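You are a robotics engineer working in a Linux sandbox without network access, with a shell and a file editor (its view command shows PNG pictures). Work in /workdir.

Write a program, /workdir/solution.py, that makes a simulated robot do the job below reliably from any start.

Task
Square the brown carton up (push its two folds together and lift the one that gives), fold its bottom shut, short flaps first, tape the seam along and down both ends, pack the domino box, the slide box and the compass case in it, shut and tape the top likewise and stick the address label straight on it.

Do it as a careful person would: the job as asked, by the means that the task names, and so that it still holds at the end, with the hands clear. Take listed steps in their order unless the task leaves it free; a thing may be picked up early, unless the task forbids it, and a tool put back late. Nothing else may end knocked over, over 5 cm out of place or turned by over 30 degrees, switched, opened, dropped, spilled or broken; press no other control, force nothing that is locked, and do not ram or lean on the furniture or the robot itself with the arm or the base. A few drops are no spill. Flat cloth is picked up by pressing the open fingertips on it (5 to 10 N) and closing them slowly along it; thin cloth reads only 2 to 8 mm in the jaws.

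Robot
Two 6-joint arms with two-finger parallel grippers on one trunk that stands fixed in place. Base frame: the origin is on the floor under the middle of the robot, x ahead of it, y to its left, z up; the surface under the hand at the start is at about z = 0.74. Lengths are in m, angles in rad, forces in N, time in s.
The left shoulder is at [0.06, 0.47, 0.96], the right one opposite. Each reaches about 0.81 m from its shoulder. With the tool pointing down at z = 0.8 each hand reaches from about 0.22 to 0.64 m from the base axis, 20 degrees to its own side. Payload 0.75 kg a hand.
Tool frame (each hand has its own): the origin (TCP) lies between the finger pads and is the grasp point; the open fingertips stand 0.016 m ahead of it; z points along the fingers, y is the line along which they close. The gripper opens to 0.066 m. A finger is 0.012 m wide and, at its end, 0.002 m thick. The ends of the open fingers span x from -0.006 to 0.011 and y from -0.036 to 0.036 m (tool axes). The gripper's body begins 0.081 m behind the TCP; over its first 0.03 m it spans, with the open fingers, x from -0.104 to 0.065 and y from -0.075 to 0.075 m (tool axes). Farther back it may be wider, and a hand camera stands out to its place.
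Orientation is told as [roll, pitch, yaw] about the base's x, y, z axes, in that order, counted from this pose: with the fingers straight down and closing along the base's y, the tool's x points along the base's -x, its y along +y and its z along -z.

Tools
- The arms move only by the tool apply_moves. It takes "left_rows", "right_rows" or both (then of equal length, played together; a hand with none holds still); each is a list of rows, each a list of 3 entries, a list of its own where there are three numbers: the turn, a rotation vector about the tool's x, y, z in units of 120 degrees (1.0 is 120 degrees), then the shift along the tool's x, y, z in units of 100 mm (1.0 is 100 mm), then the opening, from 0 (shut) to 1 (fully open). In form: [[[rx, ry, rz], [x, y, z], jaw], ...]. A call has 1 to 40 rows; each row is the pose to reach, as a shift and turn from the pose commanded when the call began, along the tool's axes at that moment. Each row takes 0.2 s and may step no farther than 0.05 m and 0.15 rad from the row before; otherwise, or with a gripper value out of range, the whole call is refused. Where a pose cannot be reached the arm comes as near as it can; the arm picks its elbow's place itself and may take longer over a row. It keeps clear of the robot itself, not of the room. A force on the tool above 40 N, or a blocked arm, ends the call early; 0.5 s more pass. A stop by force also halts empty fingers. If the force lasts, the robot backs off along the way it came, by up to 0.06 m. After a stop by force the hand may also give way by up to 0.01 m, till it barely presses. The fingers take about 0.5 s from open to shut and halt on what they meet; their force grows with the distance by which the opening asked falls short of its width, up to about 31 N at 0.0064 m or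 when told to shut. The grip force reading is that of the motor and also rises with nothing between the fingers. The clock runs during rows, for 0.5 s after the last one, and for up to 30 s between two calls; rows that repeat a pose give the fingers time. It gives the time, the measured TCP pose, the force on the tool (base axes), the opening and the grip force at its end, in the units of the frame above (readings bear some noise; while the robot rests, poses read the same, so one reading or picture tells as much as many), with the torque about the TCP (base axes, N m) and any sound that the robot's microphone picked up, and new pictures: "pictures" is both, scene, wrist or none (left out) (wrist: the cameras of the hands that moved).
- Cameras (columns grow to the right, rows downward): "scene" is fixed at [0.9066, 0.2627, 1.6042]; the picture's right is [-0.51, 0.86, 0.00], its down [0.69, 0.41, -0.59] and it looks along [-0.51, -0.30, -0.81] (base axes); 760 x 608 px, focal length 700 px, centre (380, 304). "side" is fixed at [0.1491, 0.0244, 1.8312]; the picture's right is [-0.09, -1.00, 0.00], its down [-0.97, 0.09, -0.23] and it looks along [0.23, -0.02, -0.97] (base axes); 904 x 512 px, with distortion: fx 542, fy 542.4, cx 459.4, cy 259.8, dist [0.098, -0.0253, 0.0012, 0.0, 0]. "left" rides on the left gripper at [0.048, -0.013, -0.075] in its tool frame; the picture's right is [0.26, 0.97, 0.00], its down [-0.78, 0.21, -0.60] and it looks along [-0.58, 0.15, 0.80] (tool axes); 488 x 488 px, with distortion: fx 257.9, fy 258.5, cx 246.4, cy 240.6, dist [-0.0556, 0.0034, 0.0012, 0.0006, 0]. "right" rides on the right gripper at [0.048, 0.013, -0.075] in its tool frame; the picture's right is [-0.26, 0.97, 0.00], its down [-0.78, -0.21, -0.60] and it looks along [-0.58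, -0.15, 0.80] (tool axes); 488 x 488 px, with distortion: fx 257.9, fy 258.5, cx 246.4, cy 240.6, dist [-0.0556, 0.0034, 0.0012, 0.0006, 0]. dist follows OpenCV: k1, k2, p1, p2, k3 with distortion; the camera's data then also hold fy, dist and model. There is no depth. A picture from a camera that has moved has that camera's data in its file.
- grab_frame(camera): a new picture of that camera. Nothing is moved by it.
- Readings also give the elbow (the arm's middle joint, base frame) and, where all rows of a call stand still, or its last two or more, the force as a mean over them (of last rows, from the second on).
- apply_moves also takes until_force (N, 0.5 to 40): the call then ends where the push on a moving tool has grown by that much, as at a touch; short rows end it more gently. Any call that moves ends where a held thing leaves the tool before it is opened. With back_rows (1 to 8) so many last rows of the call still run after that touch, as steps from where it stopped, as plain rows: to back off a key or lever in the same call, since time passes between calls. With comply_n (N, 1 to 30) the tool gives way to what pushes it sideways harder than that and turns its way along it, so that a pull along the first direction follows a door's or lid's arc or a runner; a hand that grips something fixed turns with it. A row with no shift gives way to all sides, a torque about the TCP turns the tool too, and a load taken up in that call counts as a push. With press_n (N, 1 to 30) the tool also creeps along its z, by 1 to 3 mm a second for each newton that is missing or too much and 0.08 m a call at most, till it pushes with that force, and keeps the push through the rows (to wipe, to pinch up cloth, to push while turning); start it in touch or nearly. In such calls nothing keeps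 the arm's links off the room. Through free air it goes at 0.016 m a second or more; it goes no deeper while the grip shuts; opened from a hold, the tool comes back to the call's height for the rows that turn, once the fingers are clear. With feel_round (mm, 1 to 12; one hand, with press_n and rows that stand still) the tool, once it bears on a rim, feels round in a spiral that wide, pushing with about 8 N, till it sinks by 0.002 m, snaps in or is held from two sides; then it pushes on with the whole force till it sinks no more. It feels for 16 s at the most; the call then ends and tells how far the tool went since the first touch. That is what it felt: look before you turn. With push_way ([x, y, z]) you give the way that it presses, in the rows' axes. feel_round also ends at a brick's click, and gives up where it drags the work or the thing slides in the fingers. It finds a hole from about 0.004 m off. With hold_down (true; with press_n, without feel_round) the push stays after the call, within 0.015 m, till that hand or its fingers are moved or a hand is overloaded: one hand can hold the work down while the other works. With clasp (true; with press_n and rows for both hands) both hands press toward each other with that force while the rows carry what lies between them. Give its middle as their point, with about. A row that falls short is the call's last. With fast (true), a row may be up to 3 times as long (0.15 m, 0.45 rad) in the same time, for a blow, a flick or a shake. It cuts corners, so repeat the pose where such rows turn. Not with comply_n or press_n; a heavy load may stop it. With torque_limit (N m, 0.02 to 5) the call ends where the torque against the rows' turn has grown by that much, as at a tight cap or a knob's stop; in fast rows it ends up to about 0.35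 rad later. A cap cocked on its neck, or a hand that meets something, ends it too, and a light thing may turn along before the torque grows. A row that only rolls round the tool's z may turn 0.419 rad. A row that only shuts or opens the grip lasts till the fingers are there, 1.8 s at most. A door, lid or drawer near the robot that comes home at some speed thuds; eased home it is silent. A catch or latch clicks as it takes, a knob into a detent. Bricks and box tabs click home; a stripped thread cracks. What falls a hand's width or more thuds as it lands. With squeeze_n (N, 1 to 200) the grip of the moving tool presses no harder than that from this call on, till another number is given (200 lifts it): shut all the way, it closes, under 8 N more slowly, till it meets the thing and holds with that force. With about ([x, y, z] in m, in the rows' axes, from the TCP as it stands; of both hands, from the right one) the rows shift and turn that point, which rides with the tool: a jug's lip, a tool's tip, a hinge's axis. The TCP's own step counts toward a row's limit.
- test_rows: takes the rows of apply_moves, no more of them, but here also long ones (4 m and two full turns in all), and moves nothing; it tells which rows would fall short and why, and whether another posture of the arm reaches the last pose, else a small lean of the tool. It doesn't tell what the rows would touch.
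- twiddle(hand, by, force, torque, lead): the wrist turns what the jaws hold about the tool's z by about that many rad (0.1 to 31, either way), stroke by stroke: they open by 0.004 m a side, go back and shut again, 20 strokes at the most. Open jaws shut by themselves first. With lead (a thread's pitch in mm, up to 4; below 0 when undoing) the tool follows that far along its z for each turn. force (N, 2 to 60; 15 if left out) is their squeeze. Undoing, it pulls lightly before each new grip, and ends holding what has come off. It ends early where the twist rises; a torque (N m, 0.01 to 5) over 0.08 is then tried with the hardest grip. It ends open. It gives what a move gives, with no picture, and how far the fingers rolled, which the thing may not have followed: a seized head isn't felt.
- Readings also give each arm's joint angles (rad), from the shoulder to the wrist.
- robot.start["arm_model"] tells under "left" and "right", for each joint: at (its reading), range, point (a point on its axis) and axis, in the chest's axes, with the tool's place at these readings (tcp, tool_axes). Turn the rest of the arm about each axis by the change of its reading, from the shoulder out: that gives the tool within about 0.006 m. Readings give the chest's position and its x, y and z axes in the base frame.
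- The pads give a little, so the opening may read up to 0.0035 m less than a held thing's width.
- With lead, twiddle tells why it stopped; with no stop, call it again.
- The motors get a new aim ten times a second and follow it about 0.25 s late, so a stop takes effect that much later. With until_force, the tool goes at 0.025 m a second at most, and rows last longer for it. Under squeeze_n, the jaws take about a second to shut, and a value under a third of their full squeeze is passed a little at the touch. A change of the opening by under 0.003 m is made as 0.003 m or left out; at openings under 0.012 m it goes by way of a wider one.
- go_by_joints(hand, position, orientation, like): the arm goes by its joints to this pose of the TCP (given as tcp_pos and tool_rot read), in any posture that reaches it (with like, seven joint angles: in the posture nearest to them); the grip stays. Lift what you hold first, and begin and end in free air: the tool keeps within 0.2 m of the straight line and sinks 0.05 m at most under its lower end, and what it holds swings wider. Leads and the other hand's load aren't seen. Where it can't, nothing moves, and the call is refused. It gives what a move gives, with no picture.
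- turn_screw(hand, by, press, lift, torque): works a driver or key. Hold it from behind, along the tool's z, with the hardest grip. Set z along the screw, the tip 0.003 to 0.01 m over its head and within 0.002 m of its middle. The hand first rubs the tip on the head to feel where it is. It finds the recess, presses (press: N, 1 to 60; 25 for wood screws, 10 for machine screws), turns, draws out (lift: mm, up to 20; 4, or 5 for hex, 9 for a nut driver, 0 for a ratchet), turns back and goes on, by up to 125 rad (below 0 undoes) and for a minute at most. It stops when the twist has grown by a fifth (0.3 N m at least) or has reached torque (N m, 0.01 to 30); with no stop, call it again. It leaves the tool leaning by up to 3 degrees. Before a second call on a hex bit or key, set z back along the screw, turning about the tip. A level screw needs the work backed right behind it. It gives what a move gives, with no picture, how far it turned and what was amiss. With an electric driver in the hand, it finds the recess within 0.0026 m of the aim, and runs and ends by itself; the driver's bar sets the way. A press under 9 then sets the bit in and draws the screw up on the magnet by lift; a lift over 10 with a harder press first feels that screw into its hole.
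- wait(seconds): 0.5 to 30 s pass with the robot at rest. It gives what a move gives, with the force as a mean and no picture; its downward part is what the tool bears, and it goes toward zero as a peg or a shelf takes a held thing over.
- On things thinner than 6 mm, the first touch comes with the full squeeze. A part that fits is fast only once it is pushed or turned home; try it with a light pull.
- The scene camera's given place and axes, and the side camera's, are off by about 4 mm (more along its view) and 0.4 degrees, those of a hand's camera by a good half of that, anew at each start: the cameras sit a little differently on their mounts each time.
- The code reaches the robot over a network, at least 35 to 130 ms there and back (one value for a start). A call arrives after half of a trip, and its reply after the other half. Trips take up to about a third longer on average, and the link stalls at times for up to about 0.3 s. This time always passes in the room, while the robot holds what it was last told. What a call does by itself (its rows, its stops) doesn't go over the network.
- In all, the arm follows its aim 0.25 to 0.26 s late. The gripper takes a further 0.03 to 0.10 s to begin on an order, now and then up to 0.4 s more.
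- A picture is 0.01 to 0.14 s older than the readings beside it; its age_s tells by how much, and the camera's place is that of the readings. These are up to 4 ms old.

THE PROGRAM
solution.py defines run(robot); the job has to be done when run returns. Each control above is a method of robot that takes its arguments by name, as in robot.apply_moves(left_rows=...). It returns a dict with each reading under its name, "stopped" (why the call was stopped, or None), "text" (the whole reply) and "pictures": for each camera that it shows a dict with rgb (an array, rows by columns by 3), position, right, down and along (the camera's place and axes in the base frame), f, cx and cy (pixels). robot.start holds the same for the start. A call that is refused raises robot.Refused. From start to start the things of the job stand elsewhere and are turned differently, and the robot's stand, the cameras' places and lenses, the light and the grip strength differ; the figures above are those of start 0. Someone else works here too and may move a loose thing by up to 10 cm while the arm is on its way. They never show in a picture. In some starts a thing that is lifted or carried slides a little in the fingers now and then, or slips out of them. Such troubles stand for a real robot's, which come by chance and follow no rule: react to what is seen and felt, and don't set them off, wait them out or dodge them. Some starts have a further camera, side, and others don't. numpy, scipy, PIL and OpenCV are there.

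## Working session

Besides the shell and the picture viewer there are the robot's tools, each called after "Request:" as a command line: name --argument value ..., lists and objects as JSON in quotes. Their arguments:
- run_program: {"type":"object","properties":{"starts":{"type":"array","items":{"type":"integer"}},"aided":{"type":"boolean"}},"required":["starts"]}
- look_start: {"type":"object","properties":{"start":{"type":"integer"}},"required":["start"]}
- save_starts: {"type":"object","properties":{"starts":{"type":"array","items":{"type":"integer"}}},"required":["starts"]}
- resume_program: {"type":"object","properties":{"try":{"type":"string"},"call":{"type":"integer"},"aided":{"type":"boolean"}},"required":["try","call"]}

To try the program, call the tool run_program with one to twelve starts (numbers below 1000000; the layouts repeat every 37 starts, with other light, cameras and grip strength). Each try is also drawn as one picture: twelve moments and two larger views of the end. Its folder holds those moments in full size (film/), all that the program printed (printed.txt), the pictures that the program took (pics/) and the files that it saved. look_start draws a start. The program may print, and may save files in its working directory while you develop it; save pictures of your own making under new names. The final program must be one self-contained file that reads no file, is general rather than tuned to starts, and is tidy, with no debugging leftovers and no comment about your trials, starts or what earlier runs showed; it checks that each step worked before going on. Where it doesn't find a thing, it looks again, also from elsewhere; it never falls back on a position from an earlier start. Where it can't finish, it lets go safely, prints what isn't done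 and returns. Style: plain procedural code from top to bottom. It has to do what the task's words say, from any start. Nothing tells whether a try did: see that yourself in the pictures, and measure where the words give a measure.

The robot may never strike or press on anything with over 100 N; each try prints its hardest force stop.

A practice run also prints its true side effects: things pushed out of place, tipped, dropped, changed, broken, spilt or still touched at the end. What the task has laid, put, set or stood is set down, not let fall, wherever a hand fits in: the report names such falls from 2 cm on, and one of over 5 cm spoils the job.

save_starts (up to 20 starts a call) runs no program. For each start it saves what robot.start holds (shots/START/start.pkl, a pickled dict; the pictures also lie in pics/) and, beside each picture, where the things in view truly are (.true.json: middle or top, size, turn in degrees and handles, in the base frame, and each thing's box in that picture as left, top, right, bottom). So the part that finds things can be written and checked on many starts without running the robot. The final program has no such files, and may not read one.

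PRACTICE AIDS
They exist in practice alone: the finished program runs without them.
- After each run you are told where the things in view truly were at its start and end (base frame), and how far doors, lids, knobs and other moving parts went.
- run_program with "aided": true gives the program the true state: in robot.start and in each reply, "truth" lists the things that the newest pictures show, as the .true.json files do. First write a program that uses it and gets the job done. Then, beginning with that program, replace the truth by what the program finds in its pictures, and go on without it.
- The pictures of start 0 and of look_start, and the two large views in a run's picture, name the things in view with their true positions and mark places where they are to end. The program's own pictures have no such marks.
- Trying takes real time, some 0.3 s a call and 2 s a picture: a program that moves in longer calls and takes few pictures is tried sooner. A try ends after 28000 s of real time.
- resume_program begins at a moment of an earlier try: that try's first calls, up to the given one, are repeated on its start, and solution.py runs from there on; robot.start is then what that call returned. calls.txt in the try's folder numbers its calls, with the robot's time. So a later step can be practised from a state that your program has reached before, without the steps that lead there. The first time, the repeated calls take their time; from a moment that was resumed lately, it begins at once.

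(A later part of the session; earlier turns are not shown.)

```bash
cd /workdir/dev; cat p9_job.py
```

```text
# ---------------------------------------------------- packing and labelling

def in_carton(name):
    """Look down into the open carton for the colour of a box, as it stands out from the card."""
    middle, hand = S['carton'][:3, 3], hand_for(S['rest'][name][:3, 3])
    enter(hand, [[camera_on(hand, middle + [0, -SIGN[hand] * y, 0.33], middle, rot(Z, a) @ X)] for y in (0.02, 0.07) for a in range(0, 360, 45)],
          obstacles(), 1, 0.02)
    (v,), points = look(hand), apply(deck(), lattice((-0.075, 0.075), (-0.11, 0.11), -0.055, 40))
    rgb = sample(cv2.GaussianBlur(v['rgb'], (0, 0), 1.5), project(v, points))[~behind_arms(v, points)]
    tint = -np.diff(np.log(rgb + 10))
    red, yellow = (tint - np.median(tint, 0)).T
    share = np.mean({'domino box': red < -0.3, 'slide box': (np.abs(red + 0.05) < 0.15) & (yellow > 0.25),
                     'compass case': (red > 0.25) & (yellow < -0.1)}[name])
    log('  IN', name, round(share, 2))  # DEV
    keep('in', pack_views([v]))  # DEV
    return share > 0.025


def lies_outside(name):
    """Look for a box on the table round the carton."""
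    park()
    T = fit_thing(name, look(*fixed_cameras(), *HANDS), SITE, 0.4)
    return T is not None and np.any(np.abs(apply(inv(deck()), T[:3, 3])[1::-1]) > CORNER)


def pack_box(name):
    across, along, foot, tilt = STOWAGE[name]

    def prepare():
        T = deck() @ pose([across, along, 0], rot(X, tilt))
        T[2, 3] = foot + BOXES[name][0][2]
        T = T @ box_grasp(name, 0.043 - across, 28)
        return [enter(hand, [[shifted(T, (0.95 - foot) * Z), T]], obstacles(['carton']), None, 0.015)]

    glance()
    clear_zone(site_zone())
    park(HANDS[hand_for(S['place'][name][:3, 3]) == 'left'])
    hand = take_box(name, lambda T: plan_packing(name, T))
    ((above, T),) = meet_carton(prepare, (1,) + (4,) * 8)
    settle(**{hand: above})
    check_box(hand)
    for height in (0.08, 0.03, 0):
        move(**{hand: shifted(T, height * Z)}, step=0.012)
        settle(**{hand: shifted(T, height * Z)}, tries=1)
    peek(name)  # DEV
    check_box(hand)
    unload(hand)
    release(hand, 1)
    move(**{hand: above}, step=0.02)
    peek(name)  # DEV
    check(in_carton(name) or not lies_outside(name), 'the %s is not in the carton' % name)
    S['done'].append(name)


def pack():
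    for name in STOWAGE:
        if name not in S['done']:
            if off_site():
                turn_carton(SITE, ALONG)
            pack_box(name)
    park()


def pinching(F, x, z, pitch, roll):
    """Tool pose that holds the label by its front end; F has its x along the label."""
    return F @ tip([x, 0, z], frame(rot(Y, pitch) @ X, roll * Z))


def see_label(roll):
    """Where the fingers hold the label (along, across, turn, droop), or None if it isn't between them."""
    T, views = tool('left'), look(*fixed_cameras(), 'left')

    def held(x):
        return (T @ inv(planar(*x[:3], 0) @ pinching(np.eye(4), 0, 0, -np.degrees(x[3]), roll)) @ pose(R=rot(Z, -90)))[None]

    grasp, _, counts = refine(views, held, silhouette(KINDS['label'][1][:1]), [-0.034, 0, 0, 0.1], [0.006, 0.006, 0.15, 0.1], [20, 12, 8, 5, 3])
    t = true_pose('label'); H = held(grasp)[0]  # DEV
    log('  LABEL', np.round(grasp * [1000, 1000, 57.3, 57.3], 1), ' '.join('%d/%d' % tuple(c) for c in counts), *([np.round(1000 * (H[:3, 3] - t['centre'] - off())), round(np.degrees(yaw_of(H)) - t['yaw'], 1)] if t else []))  # DEV
    keep('label', pack_views(views))  # DEV
    return grasp if is_seen(counts) else None


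def take_label():
    """Pinch the end of the label that stands out of the feeder and pull it off."""
    def plan(T):
        F, blocks, options = T @ pose(R=rot(Z, 90)), obstacles(['label']), []
        for start, aside in ((-0.08, 0), (-0.068, 22), (-0.068, -22)):
            stages = ((start, 0, 0), (-0.034, 0, 0), (-0.05, 0.003, 0), (-0.08, 0.01, aside / 2), (-0.12, 0.03, aside), (-0.12, 0.08, aside))
            paths = [[pinching(F @ pose(R=rot(Z, a)), x, z, 25, roll) for x, z, a in stages] for roll in (1, -1)]
            options.append(choose('left', paths, blocks, 0.3))
        return max(options, key=lambda option: min(option[0], 0.1))

    for _ in range(3):
        path = approach('left', 'label', plan, 0.3)
        roll = np.sign(path[0][2, 1])
        settle(left=path[0])
        move(left=path[1], step=0.006)
        settle(0.001, left=path[1])
        grip(left=0, rest=5)
        move(left=path[2:5], step=0.004)
        move(left=path[5], step=0.015)
        if see_label(roll) is not None:
            S['roll'] = roll
            note_held('left', 'label', np.array([[0.002, 0, z, 0.033] for z in (0.04, 0.065)]))
            return
        grip(left=0.3)
    raise Failed('the label does not come off its feeder')


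def stick_label():
    """Lay the label beside the seam and along it, far end first, and press it on."""
    def spot():
        return deck() @ pose([0.038, 0, 0.002], rot(Z, -90))

    def laying(along=-0.034, across=0.0, turned=0.0, droop=0.0):
        reach = LABEL[1] - along
        arc = [pinching(spot() @ planar(LABEL[1] - reach * np.cos(a), across, turned, reach * np.sin(a)), 0, 0, pitch, roll)
               for a, pitch in zip(np.radians([43, 30, 20, 11]), (35, 33, 31, 30))]
        return [shifted(arc[0], 0.035 * Z), shifted(arc[0], 0.008 * Z)] + arc

    park('right')
    if 'left' not in S['held']:
        check('label' in S['place'], 'the label is not in its feeder')
        turn_for_taping()
        take_label()
    roll = S['roll']
    mark('label')  # DEV
    meet_carton(lambda: [enter('left', [laying()], obstacles(['carton']), None)], (1,) + (1,) * 8)
    grasp = see_label(roll)
    check(grasp is not None, 'the label has slipped out of the hand')
    path = laying(*grasp)
    unload('left')
    move(left=path[:2], step=0.01)
    settle(0.001, left=path[1])
    move(left=path[2:], step=0.004)
    peek('label')  # DEV
    P = spot()
    dab = enter('right', [[P @ tip([0.036, 0, z], frame(rot(X, lean) @ -Z, roll * X)) for z in (0.03, 0)]
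                          for lean in (20, 35) for roll in (1, -1)], obstacles(['carton']), 0)[1]
    move(right=dab, step=0.006)
    push(right=-6 * Z)
    grip(left=0.1)
    move(left=shifted(aimed('left'), 0.002 * Z - 0.02 * P[:3, 0]), step=0.003)
    move(left=shifted(aimed('left'), 0.04 * Z - 0.03 * P[:3, 0]), step=0.006)
    park('left')
    for x, y in [(x, y) for x in (-0.011, -0.061) for y in (0, 0.022, -0.022)]:
        T = shifted(dab, P[:3, :3] @ [x, y, -0.001])
        move(right=[shifted(aimed('right'), 0.012 * Z), shifted(T, 0.012 * Z)], jaws={'right': 0.42}, forces={'right': np.zeros(3)}, step=0.012)
        move(right=T, forces={'right': -6 * Z}, rows=4)
    move(right=shifted(aimed('right'), 0.05 * Z), forces={'right': np.zeros(3)}, step=0.01)
    find_carton((1,) + (1,) * 8)
    peek('label')  # DEV
    _, label = fit_edges('label', look(*HANDS), deck() @ pose([0.038, 0, 0.002]))
    check(label is not None and gap(label, deck())[1] < 0.1, 'the label does not lie straight on the carton')


def tidy_up():
    """Put the tape gun back where it belongs."""
    glance()
    home, gun = S['home'], S['place']['tape gun']
    if np.any(np.greater(gap(home, gun), [0.025, 0.3])):
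        zone = np.vstack([thing_balls('tape gun', between(gun, home, t), 0.012) for t in (0.5, 1)])
        shift = next((d for d in np.arange(0, 0.1, 0.01) if cdist([SITE + [0, d]], zone[:, :2]).min() > 0.165), 0.1)
        if shift > 0:
            turn_carton(SITE + [0, shift], TURNED)
        if gap(home, gun)[0] < 0.18:
            shift_gun(home)
        else:
            S['berth'] = home
            take_gun()
            put_gun()
        check(np.all(np.less(gap(home, S['place']['tape gun']), [0.035, 0.42])), 'the tape gun is not back in its place')
    park()


# ----------------------------------------------------------------- the job

def back_off(hand):
    """Take a hand a little away from what it touches, by the way that has the most room."""
    T, blocks, other = aimed(hand), obstacles(), other_arm(hand)
    ways = [-T[:3, 2], Z - T[:3, 2], Z] + [rot(Z, a) @ X + up * Z for a in range(0, 360, 45) for up in (0.2, 1)]
    paths = [follow(hand, [shifted(T, d * unit(way + 1e-6)) for d in (0.015, 0.035, 0.06)]) for way in ways]
    path = max((path for path in paths if path), default=None,
               key=lambda path: sum(min(clearance(hand, q, blocks, None, other), 0.02) for q in path))
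    if path:
        move(**{hand: fk(hand, path[-1])}, step=0.01)


def let_go():
    """Ease off, take the hands away from what they touch and put back what they carry."""
    for hand in HANDS:
        resync(hand)
        if width(hand) < 0.012 and S['held'].get(hand) != 'label':
            unload(hand)
    for hand in free_hands():
        release(hand, min(1, width(hand) / 0.066 + 0.3))
    for hand in [*S['load'], *free_hands()]:
        back_off(hand)
    for hand in free_hands():
        park(hand)
    for hand, name in list(S['held'].items()):
        if name == 'tape gun':
            put_gun()
        elif name in BOXES:
            put_box(hand, S['rest'][name])


def take_stock():
    """Look anew at the carton, and at the other things: any of them may have been dropped or moved."""
    shapes, standing = [S['shape']], abs(S['carton'][2, 2]) > 0.9
    for angles in ((0, 0, 0, 0), (0, 0, 70, 0), (27, 27, 90, 90), (53, 53, 90, 90), (90, 90, 90, 90)) if standing else ():
        shapes.append(S['shape'].copy())
        shapes[-1][upper_flaps() - 3] = np.radians(angles)
    find_carton((8,) + (6,) * 8, S['guesses'] + [(S['carton'], shape) for shape in shapes[1:]], standing)
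    for name in [name for name in S['rest'] if name != 'label' and name not in S['done']]:
        if name in BOXES and name not in S['place'] and S['carton'][2, 2] < -0.9 and not lies_outside(name) and in_carton(name):
            S['done'].append(name)
        else:
            park()
            middle = S['place'].get(name, S['rest'][name])[:2, 3]
            find_thing(name, look(*fixed_cameras(), *HANDS), [(middle, 0.1), (middle, 0.25), (SITE, 0.3)])


def persist(step):
    """Do a step; after a mishap let go, look at how things are and go on from there."""
    S['guesses'] = []
    for attempt in range(6):
        try:
            if attempt:
                let_go()
            if attempt and 'home' in S:
                take_stock()
            return step()
        except (Failed, ValueError, cv2.error) as trouble:
            print('Trouble:', trouble)
            log('TROUBLE', attempt, str(trouble)[:90], '@', ' '.join('%s:%d' % (f.name, f.lineno) for f in traceback.extract_tb(trouble.__traceback__)[1:] if f.name not in ('check', 'play', 'move', 'swing')), '#%d' % S['n']); look(*fixed_cameras()); show('carton', 'box', 'gun', 'case', 'address')  # DEV
    raise Failed('too many mishaps')


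def give_up():
    """Put back what the hands carry; failing that, set it down where it is."""
    for hand in HANDS:
        try:
            let_go()
        except Failed as trouble:
            print('Trouble:', trouble)
        if hand in S['held']:
            down = read_pose(hand, LINK['last'])[2, :3] * -0.1
            call('apply_moves', **{hand + '_rows': [[[0, 0, 0], (k * down).tolist(), 0] for k in range(1, 41)]}, until_force=8)
            call('apply_moves', **{hand + '_rows': [[[0, 0, 0], (k * down).tolist(), 1] for k in (0, 0, 0, 0, -2, -4, -6, -8)]})
            unload(hand)


STEPS = [('finding the carton', learn_arms), ('finding the other things', find_things), ('making room', make_room),
         ('squaring the carton', square_up), ('standing it up', stand_up), ('folding its bottom', shut_flaps),
         ('turning it', turn_for_taping), ('taping its bottom', tape_seam), ('turning it over', turn_over), ('packing', pack),
         ('folding its top', shut_flaps), ('turning it again', turn_for_taping), ('taping its top', tape_seam),
         ('labelling', stick_label), ('putting the tape gun back', tidy_up)]


def run(robot):
    begin(robot)
    for k, (_, step) in enumerate(STEPS):
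        try:
            persist(step)
        except Failed:
            print('Not done:', ', '.join(name for name, _ in STEPS[k:]))
            give_up()
            return
    print('The carton is packed, taped and labelled.')
```

```bash
cd /workdir/dev; cat p3_plan.py; grep -n "def search" -A32 p2_see.py; grep -n "def view" -A22 p2_see.py; grep -n "def look" -A16 p2_see.py
```

```text
# ---------------------------------------------------------------- planning

TABLE_TOP = pose([0.7, 0, TABLE - 0.1]), np.array([0.6, 1.2, 0.1])
PLATFORM = pose([0, 0, 0.73]), np.array([0.175, 0.7, 0.1])


def obstacles(skip=()):
    """Poses and half sizes of the blocks that the arms keep off."""
    blocks = [] if 'table' in skip else [TABLE_TOP, PLATFORM]
    for name, (poses, halves) in S['things'].items():
        if name not in skip:
            blocks += zip(poses, halves)
    return np.array([T for T, _ in blocks]), np.array([half for _, half in blocks])


def distances(centres, radii, blocks):
    poses, halves = blocks
    d = np.abs(np.einsum('nbi,bij->nbj', centres[:, None] - poses[:, :3, 3], poses[:, :3, :3])) - halves
    return np.linalg.norm(np.maximum(d, 0), axis=2) + np.minimum(d.max(2), 0) - radii[:, None]


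def loaded_balls(hand, q, jaw=None):
    centres, radii = arm_balls(hand, q, 0.066 * (S['jaw'][hand] if jaw is None else jaw))
    if hand in S['load']:
        load = S['load'][hand]
        return np.vstack([centres, apply(fk(hand, q), load[:, :3])]), np.r_[radii, load[:, 3]]
    return centres, radii


def clearance(hand, q, blocks, jaw=None, other=None, first=0):
    """Least distance of an arm, from its ball number `first` on, to the blocks, the other arm's balls and the robot's body.

    The robot keeps off its body by its own reckoning, so that is where the calibration is left out."""
    centres, radii = loaded_balls(hand, q, jaw)
    told = apply(fk(hand, q, NOMINAL) @ inv(fk(hand, q)), centres[:30])
    base = cdist(told, [[0.06, -0.47 * SIGN[hand], z] for z in (0.86, 0.96)]) - radii[:30, None] - [0.09, 0.055]
    platform = distances(told, radii[:30] + 0.014, [part[None] for part in PLATFORM])
    least = min(base.min(), platform.min(), distances(centres[first:], radii[first:], blocks).min())
    if other is not None:
        least = min(least, np.min(cdist(centres, other[0]) - radii[:, None] - other[1]) - 0.005)
    return least


def other_arm(hand):
    other = HANDS[hand == 'left']
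    return loaded_balls(other, S['aim'][other])


def travel(hand, goal, jaw=None, room=0.02, skip=()):
    """Bring an arm to a posture on a way that is clear of everything known."""
    start, blocks, other = S['aim'][hand], obstacles(skip), other_arm(hand)
    jaw = None if hand in S['load'] else jaw
    wide = max(S['jaw'][hand], jaw or 0)
    nodes = [start, goal]
    ends = [clearance(hand, q, blocks, wide, other) for q in nodes]
    for q in (start, goal):
        T = fk(hand, q)
        for way in (Z, -T[:3, 2], unit(Z - X), unit(Z - SIGN[hand] * Y)):
            nodes += [nearest(hand, shifted(T, d * way), q) for d in (0.04, 0.09, 0.16)]
    rng = np.random.default_rng(0)
    for t in rng.random(40):
        nodes.append(np.r_[rng.uniform([-0.2, -0.7, 0.7], [1.1, 0.3, 1.9]), (start + t * (goal - start))[3:]])
    nodes = np.array(nodes[:2] + [q for q in nodes[2:] if q is not None and clearance(hand, q, blocks, wide, other) > room])

    def free(a, b):
        count = int(np.max(np.abs(b - a) * [40, 40, 35, 15, 18, 10])) + 2
        for t in np.linspace(0, 1, count + 1)[1:-1]:
            q = a + t * (b - a)
            need = min(room, *(end - 0.002 + max(0.05, -3 * end) * np.abs(q - node).max() for end, node in zip(ends, nodes)))
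            if clearance(hand, q, blocks, wide, other) < need:
                return False
        return True

    cost, checked = cdist(*[nodes * [2, 2, 2, 1, 1, 0.5]] * 2) + 0.1, set()
    while True:
        lengths, before = dijkstra(cost, indices=0, return_predecessors=True)
        if np.isinf(lengths[1]):
            raise Failed('no clear way for the %s arm' % hand)
        way = [1]
        while way[0] != 0:
            way.insert(0, before[way[0]])
        for leg in zip(way, way[1:]):
            if leg not in checked and not free(*nodes[list(leg)]):
                cost[leg] = 0
                break
            checked.add(leg)
        else:
            break
    swing({hand: list(nodes[way[1:]])}, None if jaw is None else {hand: jaw})
    if np.abs(joints(hand) - goal).max() > 0.3:
        log('POSTURE', joints(hand), goal)  # DEV
        resync(hand, goal)


def park(*hands):
    for hand in hands or HANDS:
        travel(hand, np.array([0.15, -0.35, 1.65, 0, 1.6, 0.15]), 1)


def camera_on(hand, eye, target, up):
    """Tool pose that lets the hand's camera look from eye at target, seen above the fingers."""
    camera = pose(eye, frame(np.asarray(target) - eye, -np.asarray(up, float)) @ rot(X, -14))
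    return camera @ inv(S['mount'][hand])


def settle(within=0.0015, tries=3, **goals):
    """Correct the commands until the hands truly are at these poses, but don't press them far down on anything."""
    for _ in range(tries):
        fixes = {}
        for hand, T in goals.items():
            error = T[:3, 3] - tool(hand)[:3, 3]
            check(error[2] > -0.01, 'a hand has come down on something')
            error[2] = max(error[2], T[2, 3] - 0.004 - aimed(hand)[2, 3])
            if np.abs(error).max() > within:
                fixes[hand] = shifted(aimed(hand), np.clip(error, -0.01, 0.01))
        if fixes:
            move(**fixes)


def rate(hand, poses, blocks, jaw, other=None, first=0):
    """The best joint path through the poses, with a mark for its room to the joints' ends and to the blocks."""
    best = (-np.inf, None)
    poses = poses[:1] + subdivide({hand: poses}, 0.08, 0.3)[hand]
    for start in postures(hand, poses[0]):
        path = follow(hand, poses, start)
        if path is not None:
            joint_room = min(0.4, *(min(margin(q), abs(q[4]) - 0.1) for q in path))
            room = min(0.4, *(20 * clearance(hand, q, blocks, jaw, other, first) for q in path))
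            effort = 0.02 * np.abs(path[0] - S['aim'][hand]).max() + 0.15 * (start[4] < 0)
            best = max(best, (min(joint_room, room) + 0.1 * (joint_room + room) - effort, path), key=lambda b: b[0])
    return best


def choose(hand, paths, blocks, jaw, other=None, first=0):
    """The best of some paths: its mark, its joint path and the path itself."""
    options = [(*rate(hand, path, blocks, jaw, other, first), path) for path in paths]
    return max(options, key=lambda option: option[0], default=(-np.inf, None, None))


def enter(hand, paths, blocks, jaw, room=0.01, first=0):
    """Choose a path and travel to its start."""
    mark, q, path = choose(hand, paths, blocks, jaw, other_arm(hand), first)
    log('  enter', hand, sys._getframe(1).f_code.co_qualname.split('.')[0], round(mark, 2), [p is path for p in paths + [None]].index(True))  # DEV
    check(q is not None, 'the %s arm does not reach' % hand)
    travel(hand, q[0], jaw, room)
    return path


def watch(target, hands=HANDS, distance=0.36):
    """Bring the hands' cameras to where they see the target from their own sides."""
    for hand in hands:
        blocks, other, options = obstacles(), other_arm(hand), []
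        for side in (55, 75, 95):
            for height in (35, 50):
                way = rot(Z, SIGN[hand] * side) @ rot(Y, height) @ -X
                for up in (-Z, unit(-Z - X), -X):
                    T = camera_on(hand, target + distance * way, target, up)
                    options.append(rate(hand, [T], blocks, 1, other))
        path = max(options, key=lambda option: option[0])[1]
        check(path is not None, 'the %s camera can not be brought to look' % hand)
        travel(hand, path[0], 1)
178:def search(layers, centre, reach, yaws, cell=0.004, shun=()):
179-    """Best place on the table for a shape, away from the places to shun: x, y, yaw, match.
180-
181-    A layer is a view, its votes and solids about the shape's foot."""
182-    half = int(1.5 * max(np.abs(solid).max() for *_, solids in layers for solid in solids) / cell) + 10
183-    levels = [TABLE + np.mean([solid[:, 2].mean() for solid in solids]) for *_, solids in layers]
184-    maps = [level_map(v, votes, centre, reach + half * cell, z, cell) for (v, votes, _), z in zip(layers, levels)]
185-    best = (0, 0, 0, -np.inf)
186-    for yaw in yaws:
187-        score = 0
188-        for (v, _, solids), z, seen in zip(layers, levels, maps):
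189-            eye, mask = v['T'][:3, 3], np.zeros((2 * half + 1,) * 2, np.uint8)
190-            for solid in solids:
191-                d = apply(planar(*centre[:2], yaw), solid) - eye
192-                flat = (eye + d * (z - eye[2]) / np.minimum(d[:, 2:], -0.01))[:, :2] - centre[:2]
193-                hull = cv2.convexHull(np.round((flat / cell + half) * 8).astype(np.int32))
194-                cv2.fillConvexPoly(mask, hull, 1, shift=3)
195-            halo = cv2.dilate(mask, np.ones((9, 9), np.uint8)) - mask
196-            template = mask / max(1, mask.sum()) - 0.6 * halo / max(1, halo.sum())
197-            score = score + cv2.matchTemplate(seen, template.astype(np.float32), cv2.TM_CCORR) / (1.6 * len(layers))
198-        middle = (len(score) - 1) / 2
199-        for place in shun:
200-            cv2.circle(score, np.round((place - centre[:2]) / cell + middle).astype(int).tolist(), int(0.03 / cell), -9, -1)
201-        row, col = np.unravel_index(np.argmax(score), score.shape)
202-        if score[row, col] > best[3]:
203-            best = (centre[0] + (col - middle) * cell, centre[1] + (row - middle) * cell, yaw, score[row, col])
204-    return best
205-
206-
207-def find_edges(v, points, outward, along, colour, window):
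208-    """Near each projected edge point, the step out of the colour: pixel, normal, found, could be seen."""
209-    if 'soft' not in v:
210-        v['soft'] = cv2.GaussianBlur(v['rgb'].astype(np.float32), (0, 0), 0.8)
8:def view(name, picture):
9-    """A picture with what is needed to place its camera."""
10-    axes = np.column_stack([picture['right'], picture['down'], picture['along']])
11-    u, _, vt = np.linalg.svd(axes)
12-    v = {'name': name, 'rgb': np.asarray(picture['rgb'], np.float32) * S['gain'].get(name, 1), 'told': pose(picture['position'], u @ vt),
13-         'f': np.array([picture['f'], picture.get('fy', picture['f'])]),
14-         'c': np.array([picture['cx'], picture['cy']]), 'dist': np.array(picture.get('dist', np.zeros(5)), float),
15-         'q': {hand: joints(hand) for hand in HANDS}, 'width': {hand: width(hand) for hand in HANDS}}
16-    if name in HANDS:
17-        v['told'] = inv(read_pose(name, LINK['last'])) @ v['told']
18-    v['T'] = camera_pose(v, S['cal'][name])
19-    return v
20-
21-
22-def camera_pose(v, cal):
23-    if v['name'] in HANDS:
24-        return fk(v['name'], v['q'][v['name']], cal) @ v['told'] @ small(cal[12:])
25-    return v['told'] @ small(cal)
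26-
27-
28-def look(*names):
29-    return [view(name, call('grab_frame', camera=name)['pictures'][name]) for name in names]
30-
28:def look(*names):
29-    return [view(name, call('grab_frame', camera=name)['pictures'][name]) for name in names]
30-
31-
32-def fixed_cameras():
33-    return [name for name in ('side', 'scene') if name in S['cal']]
34-
35-
36-def project(v, points, T=None):
37-    T = v['T'] if T is None else T
38-    p = (np.asarray(points, float) - T[:3, 3]) @ T[:3, :3]
39-    z = np.maximum(p[..., 2], 1e-4)
40-    x, y = p[..., 0] / z, p[..., 1] / z
41-    k1, k2, p1, p2, k3 = v['dist']
42-    r = np.minimum(x * x + y * y, 3.0)
43-    g = 1 + r * (k1 + r * (k2 + r * k3))
44-    return np.stack([x * g + 2 * p1 * x * y + p2 * (r + 2 * x * x),
```

```bash
cd /workdir/dev; grep -n "def flat_zone" -A95 p6_room.py; sed -n 1,150p p7_fold.py
```

```text
215:def flat_zone(start, goal):
216-    """Balls over all the room that sliding and squaring the flat carton takes."""
217-    balls = [balls_over(between(start, goal, t), [FOLD - 0.008, HEIGHT / 2 + FLAP - 0.008], 0.012) for t in (0.3, 0.65, 1)]
218-    balls.append(balls_over(goal @ pose([slide_of(goal) - BREADTH / 2, 0, 0]), [LENGTH / 2, HEIGHT / 2 + FLAP - 0.008], 0.012))
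219-    for hand, T, (_, opening) in zip(HANDS, at_folds(goal, 2, 0, 0.008), fold_jaws(2)):
220-        q = min(postures(hand, T), key=lambda q: -q[4])
221-        centres, radii = arm_balls(hand, q, opening)
222-        balls.append(np.c_[centres, radii + 0.002])
223-    return np.vstack(balls)
224-
225-
226-def choose_flat_site():
227-    """Where to square the carton with the least to be moved out of the way, and the zone to be clear."""
228-    start, options = flat_place(), []
229-    for x, y, yaw in [(x, y, yaw) for x, yaw in ((0.458, -90), (0.47, -90), (0.455, -82), (0.44, -82)) for y in np.arange(-0.08, 0.1, 0.01)]:
230-        goal = planar(x, y, np.radians(yaw))
231-        zone = flat_zone(start, goal)
232-        rooms = {name: room_of(name, T, zone) for name, T in S['place'].items()}
233-        cost = sum({'label': 9, 'tape gun': 2}.get(name, 1) for name, room in rooms.items() if room < 0)
234-        cost += sum(300 * max(0, 0.008 - room_of('label', S['place']['label'], z)) for z in (zone, flat_zone(goal, goal)))
235-        cost += 5 * abs(y - 0.04) + 5 * abs(x - 0.458) + 0.02 * abs(yaw + 90)
236-        options.append((cost, goal, zone))
237-    return min(options, key=lambda option: option[0])[1:]
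238-
239-
240-def astray(name, zone):
241-    return name in S['place'] and (room_of(name, S['place'][name], zone) < 0 or handiness(name, S['place'][name]) < 0.055)
242-
243-
244-def plan_clearing(zone, keep_off):
245-    """New places for those of the boxes and the gun that are in a zone, hard to take or in the gun's way."""
246-    start = dict(S['place'])
247-    gun = start['tape gun']
248-    for goal in free_places('tape gun', np.vstack([zone, keep_off]), ['compass case']) if astray('tape gun', zone) else [gun]:
249-        track = np.vstack([zone] + [thing_balls('tape gun', between(gun, goal, t), 0.008) for t in (0.15, 0.5, 1) if goal is not gun])
250-        note_thing('tape gun', goal)
251-        goals = {}
252-        for name in ('compass case', 'slide box', 'domino box'):
253-            if astray(name, track):
254-                goals[name] = next(free_places(name, np.vstack([track, keep_off])), None)
255-                if goals[name] is not None:
256-                    note_thing(name, goals[name])
257-        for name, T in start.items():
258-            note_thing(name, T)
259-        if all(T is not None for T in goals.values()):
260-            return goals if goal is gun else {**goals, 'tape gun': goal}
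261-    raise Failed('there is no room to put things aside')
262-
263-
264-def clear_zone(zone, keep_off=np.zeros((0, 4))):
265-    for name, goal in plan_clearing(zone, keep_off).items():
266-        log('  SHIFT', name, S['place'][name][:2, 3].round(3), goal[:2, 3].round(3))  # DEV
267-        shift_box(name, goal) if name in BOXES else shift_gun(goal)
268-
269-
270-def make_room():
271-    S['flat site'], zone = choose_flat_site()
272-    log('site', S['flat site'][:2, 3], np.degrees(yaw_of(S['flat site'])))  # DEV
273-    clear_zone(np.vstack([zone, site_zone()]), balls_over(flat_place(), [FOLD, HEIGHT / 2 + FLAP], 0.012))


# --------------------------------------------------- setting the carton up

def fold_jaws(angle):
    """For each hand at the folds of a carton that is open by this angle: the fingers' lean (degrees) and their opening."""
    lean = np.interp(angle, [2, 70, 100, 140], [13, 25, 25, 33])
    return (max(26, angle - 48), 0.0065 * (angle < 20)), (-lean, 0.0043 / np.sin(np.radians(lean)))


def at_folds(F, angle, slid=0.0, spread=0.0):
    """Both tools at the folds of the carton that lay flat at F, slid along itself and opened by an angle (degrees).

    The carton only gives if it is pushed level with its hinges. So the left hand stands with its rear fingertip on the
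    table, the right one with its front fingertip on the carton, and the other two fingertips meet the folds.
    """
    a, u = np.radians(angle), F[:3, 0]
    (left, open_left), (right, open_right) = fold_jaws(angle)

    def finger(x, z, lean, y):
        R = frame(-Z * np.cos(np.radians(lean)) + u * np.sin(np.radians(lean)), -u)
        return pose(apply(F, [x + slid - FOLD, 0, z]) - R @ [0.002, -y, 0.016], R)

    return (finger(-spread - CARD * np.sin(a), 0.0085 * np.sin(np.radians(left)), left, open_left / 2 + 0.002),
            finger(spread + LENGTH + BREADTH * np.cos(a), BREADTH * np.sin(a) + 2 * CARD - 0.0043, right, open_right / 2))


def slide_of(F):
    """How far the carton is pushed along itself while it opens, to stay in the right arm's reach."""
    return max(0.0, F[1, 3] + 0.085)


def hold_wall(wall, roll, along, depth=0.084, skew=0, pitch=0):
    """Tool pose that pinches a wall, by way of the open flap at the end to which its y points."""
    return wall @ tip([along, HEIGHT / 2 + FLAP - depth, 0], rot(X, pitch) @ rot(Z, skew * np.sign(along)) @ frame(-Y, roll * Z))


def plan_standing():
    """The best way for the right hand to take the open carton by its upper wall and stand it bottom up."""
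    square = np.r_[np.pi / 2, S['shape'][1:]]
    before = plates(S['carton'], S['shape'])
    wall = 0 if before[0, 2, 3] > before[2, 2, 3] else 2
    before, after = before[wall], plates(np.eye(4), square)[wall]
    hanging = before @ inv(after)
    goal = min((on_table(planar(*STAND, yaw), 0, square) for yaw in (ALONG, -ALONG)), key=lambda T: gap(T, hanging)[1])
    way = [on_table(between(hanging, goal, t), 0.025, square) for t in np.linspace(0, 1, int(gap(hanging, goal)[1] / 0.25) + 3)]
    paths = [[hold_wall(before, roll, along, *stage) for stage in ((-0.015, -15, 28), (0.04, -8, 12), (0.084, 0, 0))]
             + [hold_wall(T @ after, roll, along) for T in way + [goal]]
             + [hold_wall(goal @ after, roll, along, depth, skew) for depth, skew in ((0.04, -8), (-0.012, -18))]
             for roll in (1, -1) for along in np.array([0.04, 0.06, 0.075]) * -np.sign(before[1, 0])]
    return paths, goal


def push(rows=4, **forces):
    """Change the forces with which the hands press."""
    move(forces=forces, rows=rows)


def slide_flat():
    """Drag the flat carton to its site, under the fingertips of both hands."""
    goal = S['flat site']

    def prepare():
        start, paths = flat_place(), []
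        for hand in HANDS:
            holds_ = [tip([SIGN[hand] * x, 0, 0], rot(Z, swing_) @ frame(rot(Y, SIGN[hand] * lean) @ -Z, roll * Y))
                      for x, lean, swing_ in ((0.12, 0, 0), (0.12, 12, 0), (0.15, 12, 0), (0.155, 20, -30 * SIGN[hand])) for roll in (1, -1)]
            options = [[shifted(F @ H, z * Z) for F, z in ((start, 0.05), (start, 0.007), (goal, 0.007), (goal, 0.05))] for H in holds_]
            paths.append(enter(hand, options, obstacles(['table', 'carton']), 1))
        return paths

    for _ in range(4):
        distance, angle = gap(flat_place(), goal)
        if distance < 0.007 and angle < 0.04:
            return
        paths = meet_carton(prepare, np.zeros(9))
        move(*(path[1] for path in paths), step=0.01)
        push(left=-6 * Z, right=-6 * Z)
        ends = [goal @ inv(flat_place()) @ path[1] for path in paths]
        push(3, **{hand: min(2.5, 150 * gap(path[1], end)[0]) * unit(end[:3, 3] - path[1][:3, 3]) - 6 * Z
                   for hand, path, end in zip(HANDS, paths, ends)})
        move(*ends, step=0.007)
        move(*(shifted(end, 0.06 * Z) for end in ends), forces={hand: np.zeros(3) for hand in HANDS}, step=0.012)
        note_carton(goal @ inv(flat_place()) @ S['carton'])
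        if see_carton(np.zeros(9)) < 0.45:
            find_carton(np.zeros(9))
    raise Failed('the flat carton does not slide')


def opened(F, slid, angle):
    """Pose and shape of the carton that lay flat at F."""
    a = np.radians(angle)
    return lying(*apply(F, [slid + BREADTH / 2 * (np.cos(a) - 1), 0, 0])[:2], yaw_of(F), a), np.r_[a, np.zeros(8)]


def open_folds(F, first, slide):
    """Push the folds together till the carton is square, the harder the flatter it still is. Tells whether it gave."""
    u, start, levels = F[:3, 0], max(first, 28), [T[2, 3] for T in at_folds(F, first)]
    rises = [max(0, tool('left')[2, 3] - levels[0]), aimed('right')[2, 3] - levels[1]]

    def press(angles, force):
        """Gives by how much the fingertips are farther apart than the folds should be."""
        ways = zip(*(at_folds(F, a, slide * np.clip(1.3 * (a - start) / (92 - start), 0, 1)) for a in angles))
        move(*([shifted(T, rise * Z) for T in way] for way, rise in zip(ways, rises)),
             {hand: opening / 0.066 for hand, (_, opening) in zip(HANDS, fold_jaws(angles[-1]))},
             step=0.008, rows=5 // len(angles), forces={'left': force * u - 3 * Z * (angles[-1] < 20), 'right': -force * u})
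        tips = [apply(tool(hand), [0.002, -width(hand) / 2, 0.016]) for hand in HANDS]
        slack = np.linalg.norm(tips[1] - tips[0]) - 0.002 - np.abs(LENGTH + BREADTH * np.exp(1j * np.radians(angles[-1])))
        log('  folds', angles[-1], force, *[np.round(1000 * apply(inv(F), t), 1)[::2] for t in tips], 'slack %.1f' % (1000 * slack), np.round(rises, 4))  # DEV
        peek()  # DEV
        return slack

    for _ in range(4):
        press([first], 3)
        if tool('right')[2, 3] - levels[1] < 0.001:
            break
        rises[1] -= 0.0015
    if first < 12 and press([first], 17) < -0.025:
        return False
    for low, high, force, least in ((0, 12, 17, -0.007), (12, 28, 15, -0.02), (28, 45, 10, -0.03), (45, 65, 7, -1), (65, 92, 5, -1)):
        if first < high:
            slack = press(np.linspace(max(low, first), high, 5)[1:], force)
            if high == 28 and slack > 0.005:
                slack = press([28], 22)
            if high < 50 and not least < slack < 0.005:
                press([(high + first) / 2, first], 8)
                return False
    return True


def square_up():
    """Push the two folds together and lift the right one; then bend the corners past square so that they stay."""
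    for _ in range(6):
        angle = max(2, np.degrees(S['shape'][0]) - 1.5)
        if angle > 70:
            return
        if angle < 6:
            slide_flat()

        def laid():
            return flat_place() @ pose([BREADTH / 2 * (1 - np.cos(S['shape'][0])), 0, 0])

        def prepare():
            return [enter(hand, [[shifted(T, z * Z) for z in (0.06, 0.015, 0)]], obstacles(['table', 'carton']), opening / 0.066, 0.008)
                    for hand, T, (_, opening) in zip(HANDS, at_folds(laid(), angle, 0, 0.008), fold_jaws(angle))]

        paths = meet_carton(prepare, np.r_[3 * (angle > 6), np.zeros(8)])
        F = laid()
        u, slide = F[:3, 0], slide_of(F)
        S['guesses'] = [opened(F, slide / 2, a) for a in (2, 24, 40, 58, 80, 100)]
```

```bash
cd /workdir/dev; sed -n 150,185p p7_fold.py; grep -nE "folds|TROUBLE|STOP|site|enter (left|right) square" ../runs/089_*15*/log.txt | head -70 | cut -c1-170; ls -d ../runs/089*
```

```text
        S['guesses'] = [opened(F, slide / 2, a) for a in (2, 24, 40, 58, 80, 100)]
        for k, step, within in ((1, 0.015, 0.0015), (2, 0.006, 0.0007)):
            move(*(path[k] for path in paths), step=step)
            settle(within, **{hand: path[k] for hand, path in zip(HANDS, paths)})
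        gave = open_folds(F, angle, slide)
        push(right=-12 * Z - 3 * u) if gave else push(left=np.zeros(3), right=np.zeros(3))
        move(left=shifted(aimed('left'), 0.02 * Z - 0.025 * u), forces={'left': np.zeros(3)}, step=0.01)
        move(left=shifted(aimed('left'), 0.15 * Z - 0.07 * u))
        for angles, force in (((98, 104, 110), 11), ((118, 126, 134, 142), 5), ((130, 116, 102), 0)) if gave else ():
            move(right=[at_folds(F, a, slide)[1] for a in angles], step=0.008, forces={'right': -force * (Z + 0.15 * u)})
            peek()  # DEV
        move(right=shifted(aimed('right'), 0.02 * u + 0.05 * Z), step=0.01)
        note_carton(*opened(F, slide * gave, 86 if gave else 2))
        find_carton((12,) + (2,) * 8, S['guesses'])
    raise Failed('the carton does not stay open')


def stand_up():
    """Stand the open carton on the edges of its top flaps."""
    for _ in range(3):
        if S['carton'][2, 2] > 0.9:
            return
        park('left')
        (path,) = meet_carton(lambda: [enter('right', plan_standing()[0], obstacles(['carton']), 0.5, 0.012)])
        goal = plan_standing()[1]
        S['guesses'] = [(S['carton'], S['shape']), (goal, S['shape'])]
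        move(right=path[1:3], step=0.012)
        settle(right=path[2])
        grip(right=0)
        move(right=path[3], step=0.01)
        move(right=path[4:-3], step=0.015, angle=0.06)
        move(right=path[-3], step=0.005)
        peek()  # DEV
        grip(right=0.4)
        move(right=path[-2:], step=0.012)
        note_carton(goal)
17:site [0.44 0.04] -82.0
24:  enter left square_up 0.17 0
25:  enter right square_up 0.1 0
27:  folds 2 3 [-188.2    7.3] [185.  11.] slack 0.8 [0.0022 0.0021]
28:  folds 2 3 [-187.8    7.6] [185.   10.4] slack 0.4 [0.0022 0.0006]
29:  folds 2 3 [-187.9    7.6] [185.    9.9] slack 0.4 [ 0.0022 -0.0009]
30:  folds 2 3 [-187.8    7.6] [185.    8.8] slack 0.4 [ 0.0022 -0.0024]
31:  folds 2 17 [-181.4    9.9] [181.7   9.1] slack -9.4 [ 0.0022 -0.0024]
32:  folds 12.0 17 [-181.4   10. ] [179.6  27.5] slack -9.2 [ 0.0022 -0.0024]
33:  folds 2 8 [-182.4    9.1] [181.1   8.4] slack -9.0 [ 0.0022 -0.0024]
35:  enter left square_up 0.11 0
36:  enter right square_up 0.18 0
38:  folds 2 3 [-189.5    7.1] [183.8  11. ] slack 0.9 [0.0025 0.0018]
39:  folds 2 3 [-188.9    7.4] [184.   10.1] slack 0.4 [0.0025 0.0003]
40:  folds 2 3 [-188.7    7.6] [184.4   9.3] slack 0.6 [ 0.0025 -0.0012]
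41:  folds 2 3 [-188.5    8. ] [184.2   7.9] slack 0.3 [ 0.0025 -0.0027]
42:  folds 2 17 [-180.4   10.5] [180.2   8. ] slack -11.9 [ 0.0025 -0.0027]
43:  folds 12.0 17 [-180.6   10.5] [178.3  27.2] slack -11.3 [ 0.0025 -0.0027]
44:  folds 2 8 [-182.6    9.1] [180.3   8.4] slack -9.6 [ 0.0025 -0.0027]
50:  enter left square_up 0.12 0
51:  enter right square_up 0.14 0
53:  folds 2 3 [-188.8    6.1] [184.3   9.5] slack 0.8 [0.0021 0.0003]
54:  folds 2 3 [-188.9    6.4] [184.3   9.3] slack 0.7 [ 0.0021 -0.0012]
55:  folds 2 3 [-188.8    6.7] [184.7   7.8] slack 1.1 [ 0.0021 -0.0027]
56:  folds 2 17 [-187.1    7.6] [184.9   8.1] slack -0.5 [ 0.0021 -0.0027]
57:  folds 12.0 17 [-187.5    7.6] [182.8  27.4] slack 0.3 [ 0.0021 -0.0027]
58:  folds 28.0 15 [-166.    18.7] [150.7  68.4] slack -41.3 [ 0.0021 -0.0027]
59:  folds 2 8 [-162.9   12.8] [156.8  12.1] slack -52.8 [ 0.0021 -0.0027]
65:  enter left square_up 0.18 0
66:  enter right square_up 0.08 0
68:#209 t=263 | l [0.411 0.242 0.758] e[-6 1 7] r[-0.3 0.9 -0.3] F[-1 2 5] w6.7 g0 | r [ 0.467 -0.146 0.766] e[-1 1 -2] r[0. 0.2 0.3] F[1 1 1] w19.6 g0 STOP stopped in ro
69:TROUBLE 0 stopped in row 1 (left hand): the force on the tool passed its limit at 40 N (the readings @ square_up:1702 settle:950 #211
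77:  enter left square_up 0.19 0
78:  enter right square_up 0.09 0
80:  folds 2 3 [-188.6    5.8] [184.8  10.5] slack 1.0 [0.0027 0.0015]
81:  folds 2 3 [-188.4    5.8] [184.5   9.4] slack 0.5 [0.0027 0.    ]
82:  folds 2 3 [-188.4    5.7] [184.5   9. ] slack 0.5 [ 0.0027 -0.0015]
83:  folds 2 3 [-188.3    5.7] [184.6   8.5] slack 0.4 [ 0.0027 -0.003 ]
84:  folds 2 17 [-188.     6.1] [184.6   8.4] slack 0.2 [ 0.0027 -0.003 ]
85:  folds 12.0 17 [-187.7    6.2] [183.2  27.8] slack 0.9 [ 0.0027 -0.003 ]
86:  folds 28.0 15 [-187.9    6. ] [165.3  77.2] slack -1.6 [ 0.0027 -0.003 ]
87:  folds 45.0 10 [-148.6    4.4] [174.3 115.6] slack -3.8 [ 0.0027 -0.003 ]
88:  folds 65.0 7 [-96.   4.] [178.1 144.6] slack -8.7 [ 0.0027 -0.003 ]
89:  folds 92.0 5 [-64.4   7.9] [150.2 153.6] slack -4.9 [ 0.0027 -0.003 ]
../runs/089_start11
../runs/089_start13
../runs/089_start15
../runs/089_start18
../runs/089_start19
../runs/089_start2
../runs/089_start21
../runs/089_start23
../runs/089_start24
../runs/089_start5
../runs/089_start53
../runs/089_start9
```

```bash
cd /workdir/runs; for d in 089_* 088_*; do echo $d $(grep -m1 "^site" $d/log.txt | cut -c1-50); grep -E "  folds" $d/log.txt | head -5 | cut -c1-100; done 2>/dev/null | awk '/^08/{print; next} /17/{print}' | head -90
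```

```text
089_start11 site [0.458 0.04 ] -90.0
  folds 2 17 [-191.4    0.6] [181.2   9.1] slack 0.2 [ 0.     -0.0015]
  folds 12.0 17 [-190.8    0.6] [179.8  30.2] slack 1.3 [ 0.     -0.0015]
089_start13 site [0.458 0.04 ] -90.0
  folds 2 17 [-188.8    3.1] [182.5   9.1] slack -1.1 [ 0.0007 -0.0022]
  folds 12.0 17 [-189.1    3.1] [180.1  30.7] slack -0.3 [ 0.0007 -0.0022]
089_start15 site [0.44 0.04] -82.0
  folds 2 17 [-181.4    9.9] [181.7   9.1] slack -9.4 [ 0.0022 -0.0024]
089_start18 site [0.458 0.01 ] -90.0
  folds 2 17 [-188.6    5.7] [182.7   8.5] slack -1.1 [ 0.001  -0.0016]
  folds 12.0 17 [-188.9    5.9] [181.3  30.1] slack 0.4 [ 0.001  -0.0016]
089_start19 site [0.455 0.06 ] -82.0
  folds 2 3 [-193.7    2.7] [177.9   9.7] slack -0.7 [0.     0.0006]
  folds 2 3 [-193.6    2.5] [177.8   9. ] slack -1.0 [ 0.     -0.0009]
  folds 2 3 [-193.3    2.5] [177.7   7.7] slack -1.4 [ 0.     -0.0024]
  folds 2 17 [-189.2    2.6] [181.    7.3] slack -2.2 [ 0.     -0.0024]
  folds 12.0 17 [-188.7    2.7] [179.5  30.3] slack -1.3 [ 0.     -0.0024]
089_start2 site [ 0.458 -0.03 ] -90.0
  folds 2 17 [-189.2    3.7] [182.    6.7] slack -1.2 [ 0.0006 -0.0027]
089_start21 site [ 0.44 -0.05] -82.0
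  folds 2 17 [-188.9    3.8] [181.3   9.6] slack -2.1 [ 0.0009 -0.    ]
  folds 12.0 17 [-189.    4.] [178.7  33.3] slack -1.6 [ 0.0009 -0.    ]
  folds 45.0 10 [-175.3    5.1] [147.1 113.5] slack -5.2 [ 0.0009 -0.    ]
089_start23 site [0.44 0.07] -82.0
  folds 2 17 [-188.1    4.7] [182.6   7.5] slack -1.8 [ 0.0003 -0.0051]
089_start24 site [ 0.458 -0. ] -90.0
  folds 2 3 [-192.4    3.6] [178.6   8.2] slack -1.4 [ 0.0005 -0.0004]
  folds 2 17 [-190.2    3.4] [180.1   7.9] slack -2.1 [ 0.0005 -0.0004]
  folds 12.0 17 [-189.3    3.4] [179.3  31.3] slack -0.9 [ 0.0005 -0.0004]
089_start5 site [0.458 0.04 ] -90.0
  folds 2 3 [-192.     3.3] [179.4   9.7] slack -0.9 [ 0.0004 -0.0001]
  folds 2 3 [-191.8    3.2] [178.8   8.2] slack -1.8 [ 0.0004 -0.0016]
  folds 2 17 [-190.3    3. ] [180.1   8. ] slack -2.0 [ 0.0004 -0.0016]
  folds 12.0 17 [-189.5    2.9] [178.8  30.6] slack -1.2 [ 0.0004 -0.0016]
089_start53 site [ 0.44 -0.08] -82.0
  folds 2 3 [-192.5    4.2] [179.9   7.8] slack -0.0 [ 0.0005 -0.0007]
  folds 2 17 [-188.     6.6] [183.6   8.2] slack -0.8 [ 0.0005 -0.0007]
  folds 12.0 17 [-187.1    6.8] [181.7  33.3] slack -0.7 [ 0.0005 -0.0007]
089_start9 site [0.455 0.03 ] -82.0
  folds 2 17 [-187.1    5.9] [184.8   7.2] slack -0.5 [ 0.0015 -0.002 ]
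  folds 12.0 17 [-187.4    5.9] [182.4  29.6] slack 0.1 [ 0.0015 -0.002 ]
088_start0 site [ 0.458 -0.05 ] -90.0
  folds 2 3 [-193.3    3.3] [178.1  12.2] slack -0.9 [0.0001 0.0029]
  folds 2 3 [-192.     3.1] [176.7  11.5] slack -3.6 [0.0001 0.0014]
  folds 2 3 [-191.8    3. ] [176.8  11.5] slack -3.7 [ 0.0001 -0.0001]
  folds 2 3 [-191.6    3. ] [177.2  11.6] slack -3.5 [ 0.0001 -0.0016]
  folds 2 17 [-149.3    8.1] [137.4  13.8] slack -85.3 [ 0.0001 -0.0031]
088_start10 site [0.455 0.09 ] -82.0
  folds 2 17 [-186.9    6.6] [182.7   9.1] slack -2.9 [ 0.001  -0.0037]
  folds 12.0 17 [-186.8    6.6] [182.3  25.2] slack -0.8 [ 0.001  -0.0037]
088_start2 site [ 0.458 -0.03 ] -90.0
  folds 2 17 [-188.9    4.6] [181.9   8.8] slack -1.6 [ 0.0006 -0.0001]
  folds 12.0 17 [-188.6    4.8] [179.9  32.4] slack -0.9 [ 0.0006 -0.0001]
088_start20 site [0.458 0.03 ] -90.0
  folds 2 17 [-190.9    2.9] [182.    8.7] slack 0.5 [ 0.0006 -0.0038]
088_start21 site [ 0.44 -0.05] -82.0
  folds 2 17 [-188.3    3.7] [181.7   7.4] slack -2.5 [ 0.0007 -0.0005]
  folds 12.0 17 [-188.1    4. ] [179.1  32.4] slack -2.3 [ 0.0007 -0.0005]
  folds 45.0 10 [-175.7    4.2] [146.7 113.4] slack -4.9 [ 0.0007 -0.0005]
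088_start26 site [0.458 0.04 ] -90.0
  folds 2 17 [-188.4    2.5] [181.8   7.7] slack -2.2 [ 0.     -0.0033]
  folds 12.0 17 [-188.2    2.5] [180.1  27.8] slack -1.3 [ 0.     -0.0033]
088_start30 site [ 0.458 -0. ] -90.0
  folds 2 3 [-193.2    2.8] [178.6   8.6] slack -0.6 [0.0001 0.    ]
  folds 2 17 [-190.7    2.5] [180.8   8.6] slack -0.9 [0.0001 0.    ]
  folds 12.0 17 [-190.8    2.6] [178.4  33.1] slack -0.1 [0.0001 0.    ]
088_start33 site [0.47 0.04] -90.0
  folds 2 3 [-193.5    3.6] [179.4  10.7] slack 0.5 [0.0009 0.0006]
  folds 2 3 [-193.3    3.6] [179.    9.6] slack -0.0 [ 0.0009 -0.0009]
  folds 2 3 [-193.4    3.6] [179.1   8.1] slack 0.0 [ 0.0009 -0.0024]
  folds 2 17 [-192.1    3.2] [179.8   8. ] slack -0.5 [ 0.0009 -0.0024]
  folds 12.0 17 [-190.9    3. ] [178.9  28. ] slack 0.1 [ 0.0009 -0.0024]
088_start38 site [0.458 0.04 ] -90.0
  folds 2 3 [-193.7    3. ] [178.1  10. ] slack -0.6 [0. 0.]
  folds 2 3 [-193.6    3. ] [177.3   7.9] slack -1.5 [ 0.     -0.0015]
  folds 2 17 [-190.6    2.5] [179.1   7.7] slack -2.7 [ 0.     -0.0015]
  folds 12.0 17 [-189.4    2.7] [177.9  30.8] slack -2.2 [ 0.     -0.0015]
088_start53 site [ 0.44 -0.08] -82.0
  folds 2 17 [-189.2    4.3] [181.9   7.9] slack -1.3 [ 0.0006 -0.    ]
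  folds 12.0 17 [-188.9    4.5] [179.8  33. ] slack -0.7 [ 0.0006 -0.    ]
088_start6 site [ 0.458 -0. ] -90.0
  folds 2 3 [-192.9    3.3] [179.4  10.7] slack -0.1 [0.0002 0.0017]
  folds 2 3 [-192.9    3.2] [179.1   9.8] slack -0.3 [0.0002 0.0002]
  folds 2 3 [-192.7    3.1] [179.1   8.6] slack -0.6 [ 0.0002 -0.0013]
  folds 2 17 [-190.3    2.7] [181.6   8.6] slack -0.5 [ 0.0002 -0.0013]
  folds 12.0 17 [-189.9    2.9] [179.6  31.3] slack 0.0 [ 0.0002 -0.0013]
088_start8 site [0.47 0.02] -90.0
  folds 2 3 [-192.5    2.8] [179.1  11.2] slack -0.8 [0.0002 0.0018]
  folds 2 3 [-192.1    2.7] [179.1   9.5] slack -1.1 [0.0002 0.0003]
  folds 2 3 [-192.     2.7] [179.    8.9] slack -1.3 [ 0.0002 -0.0012]
```

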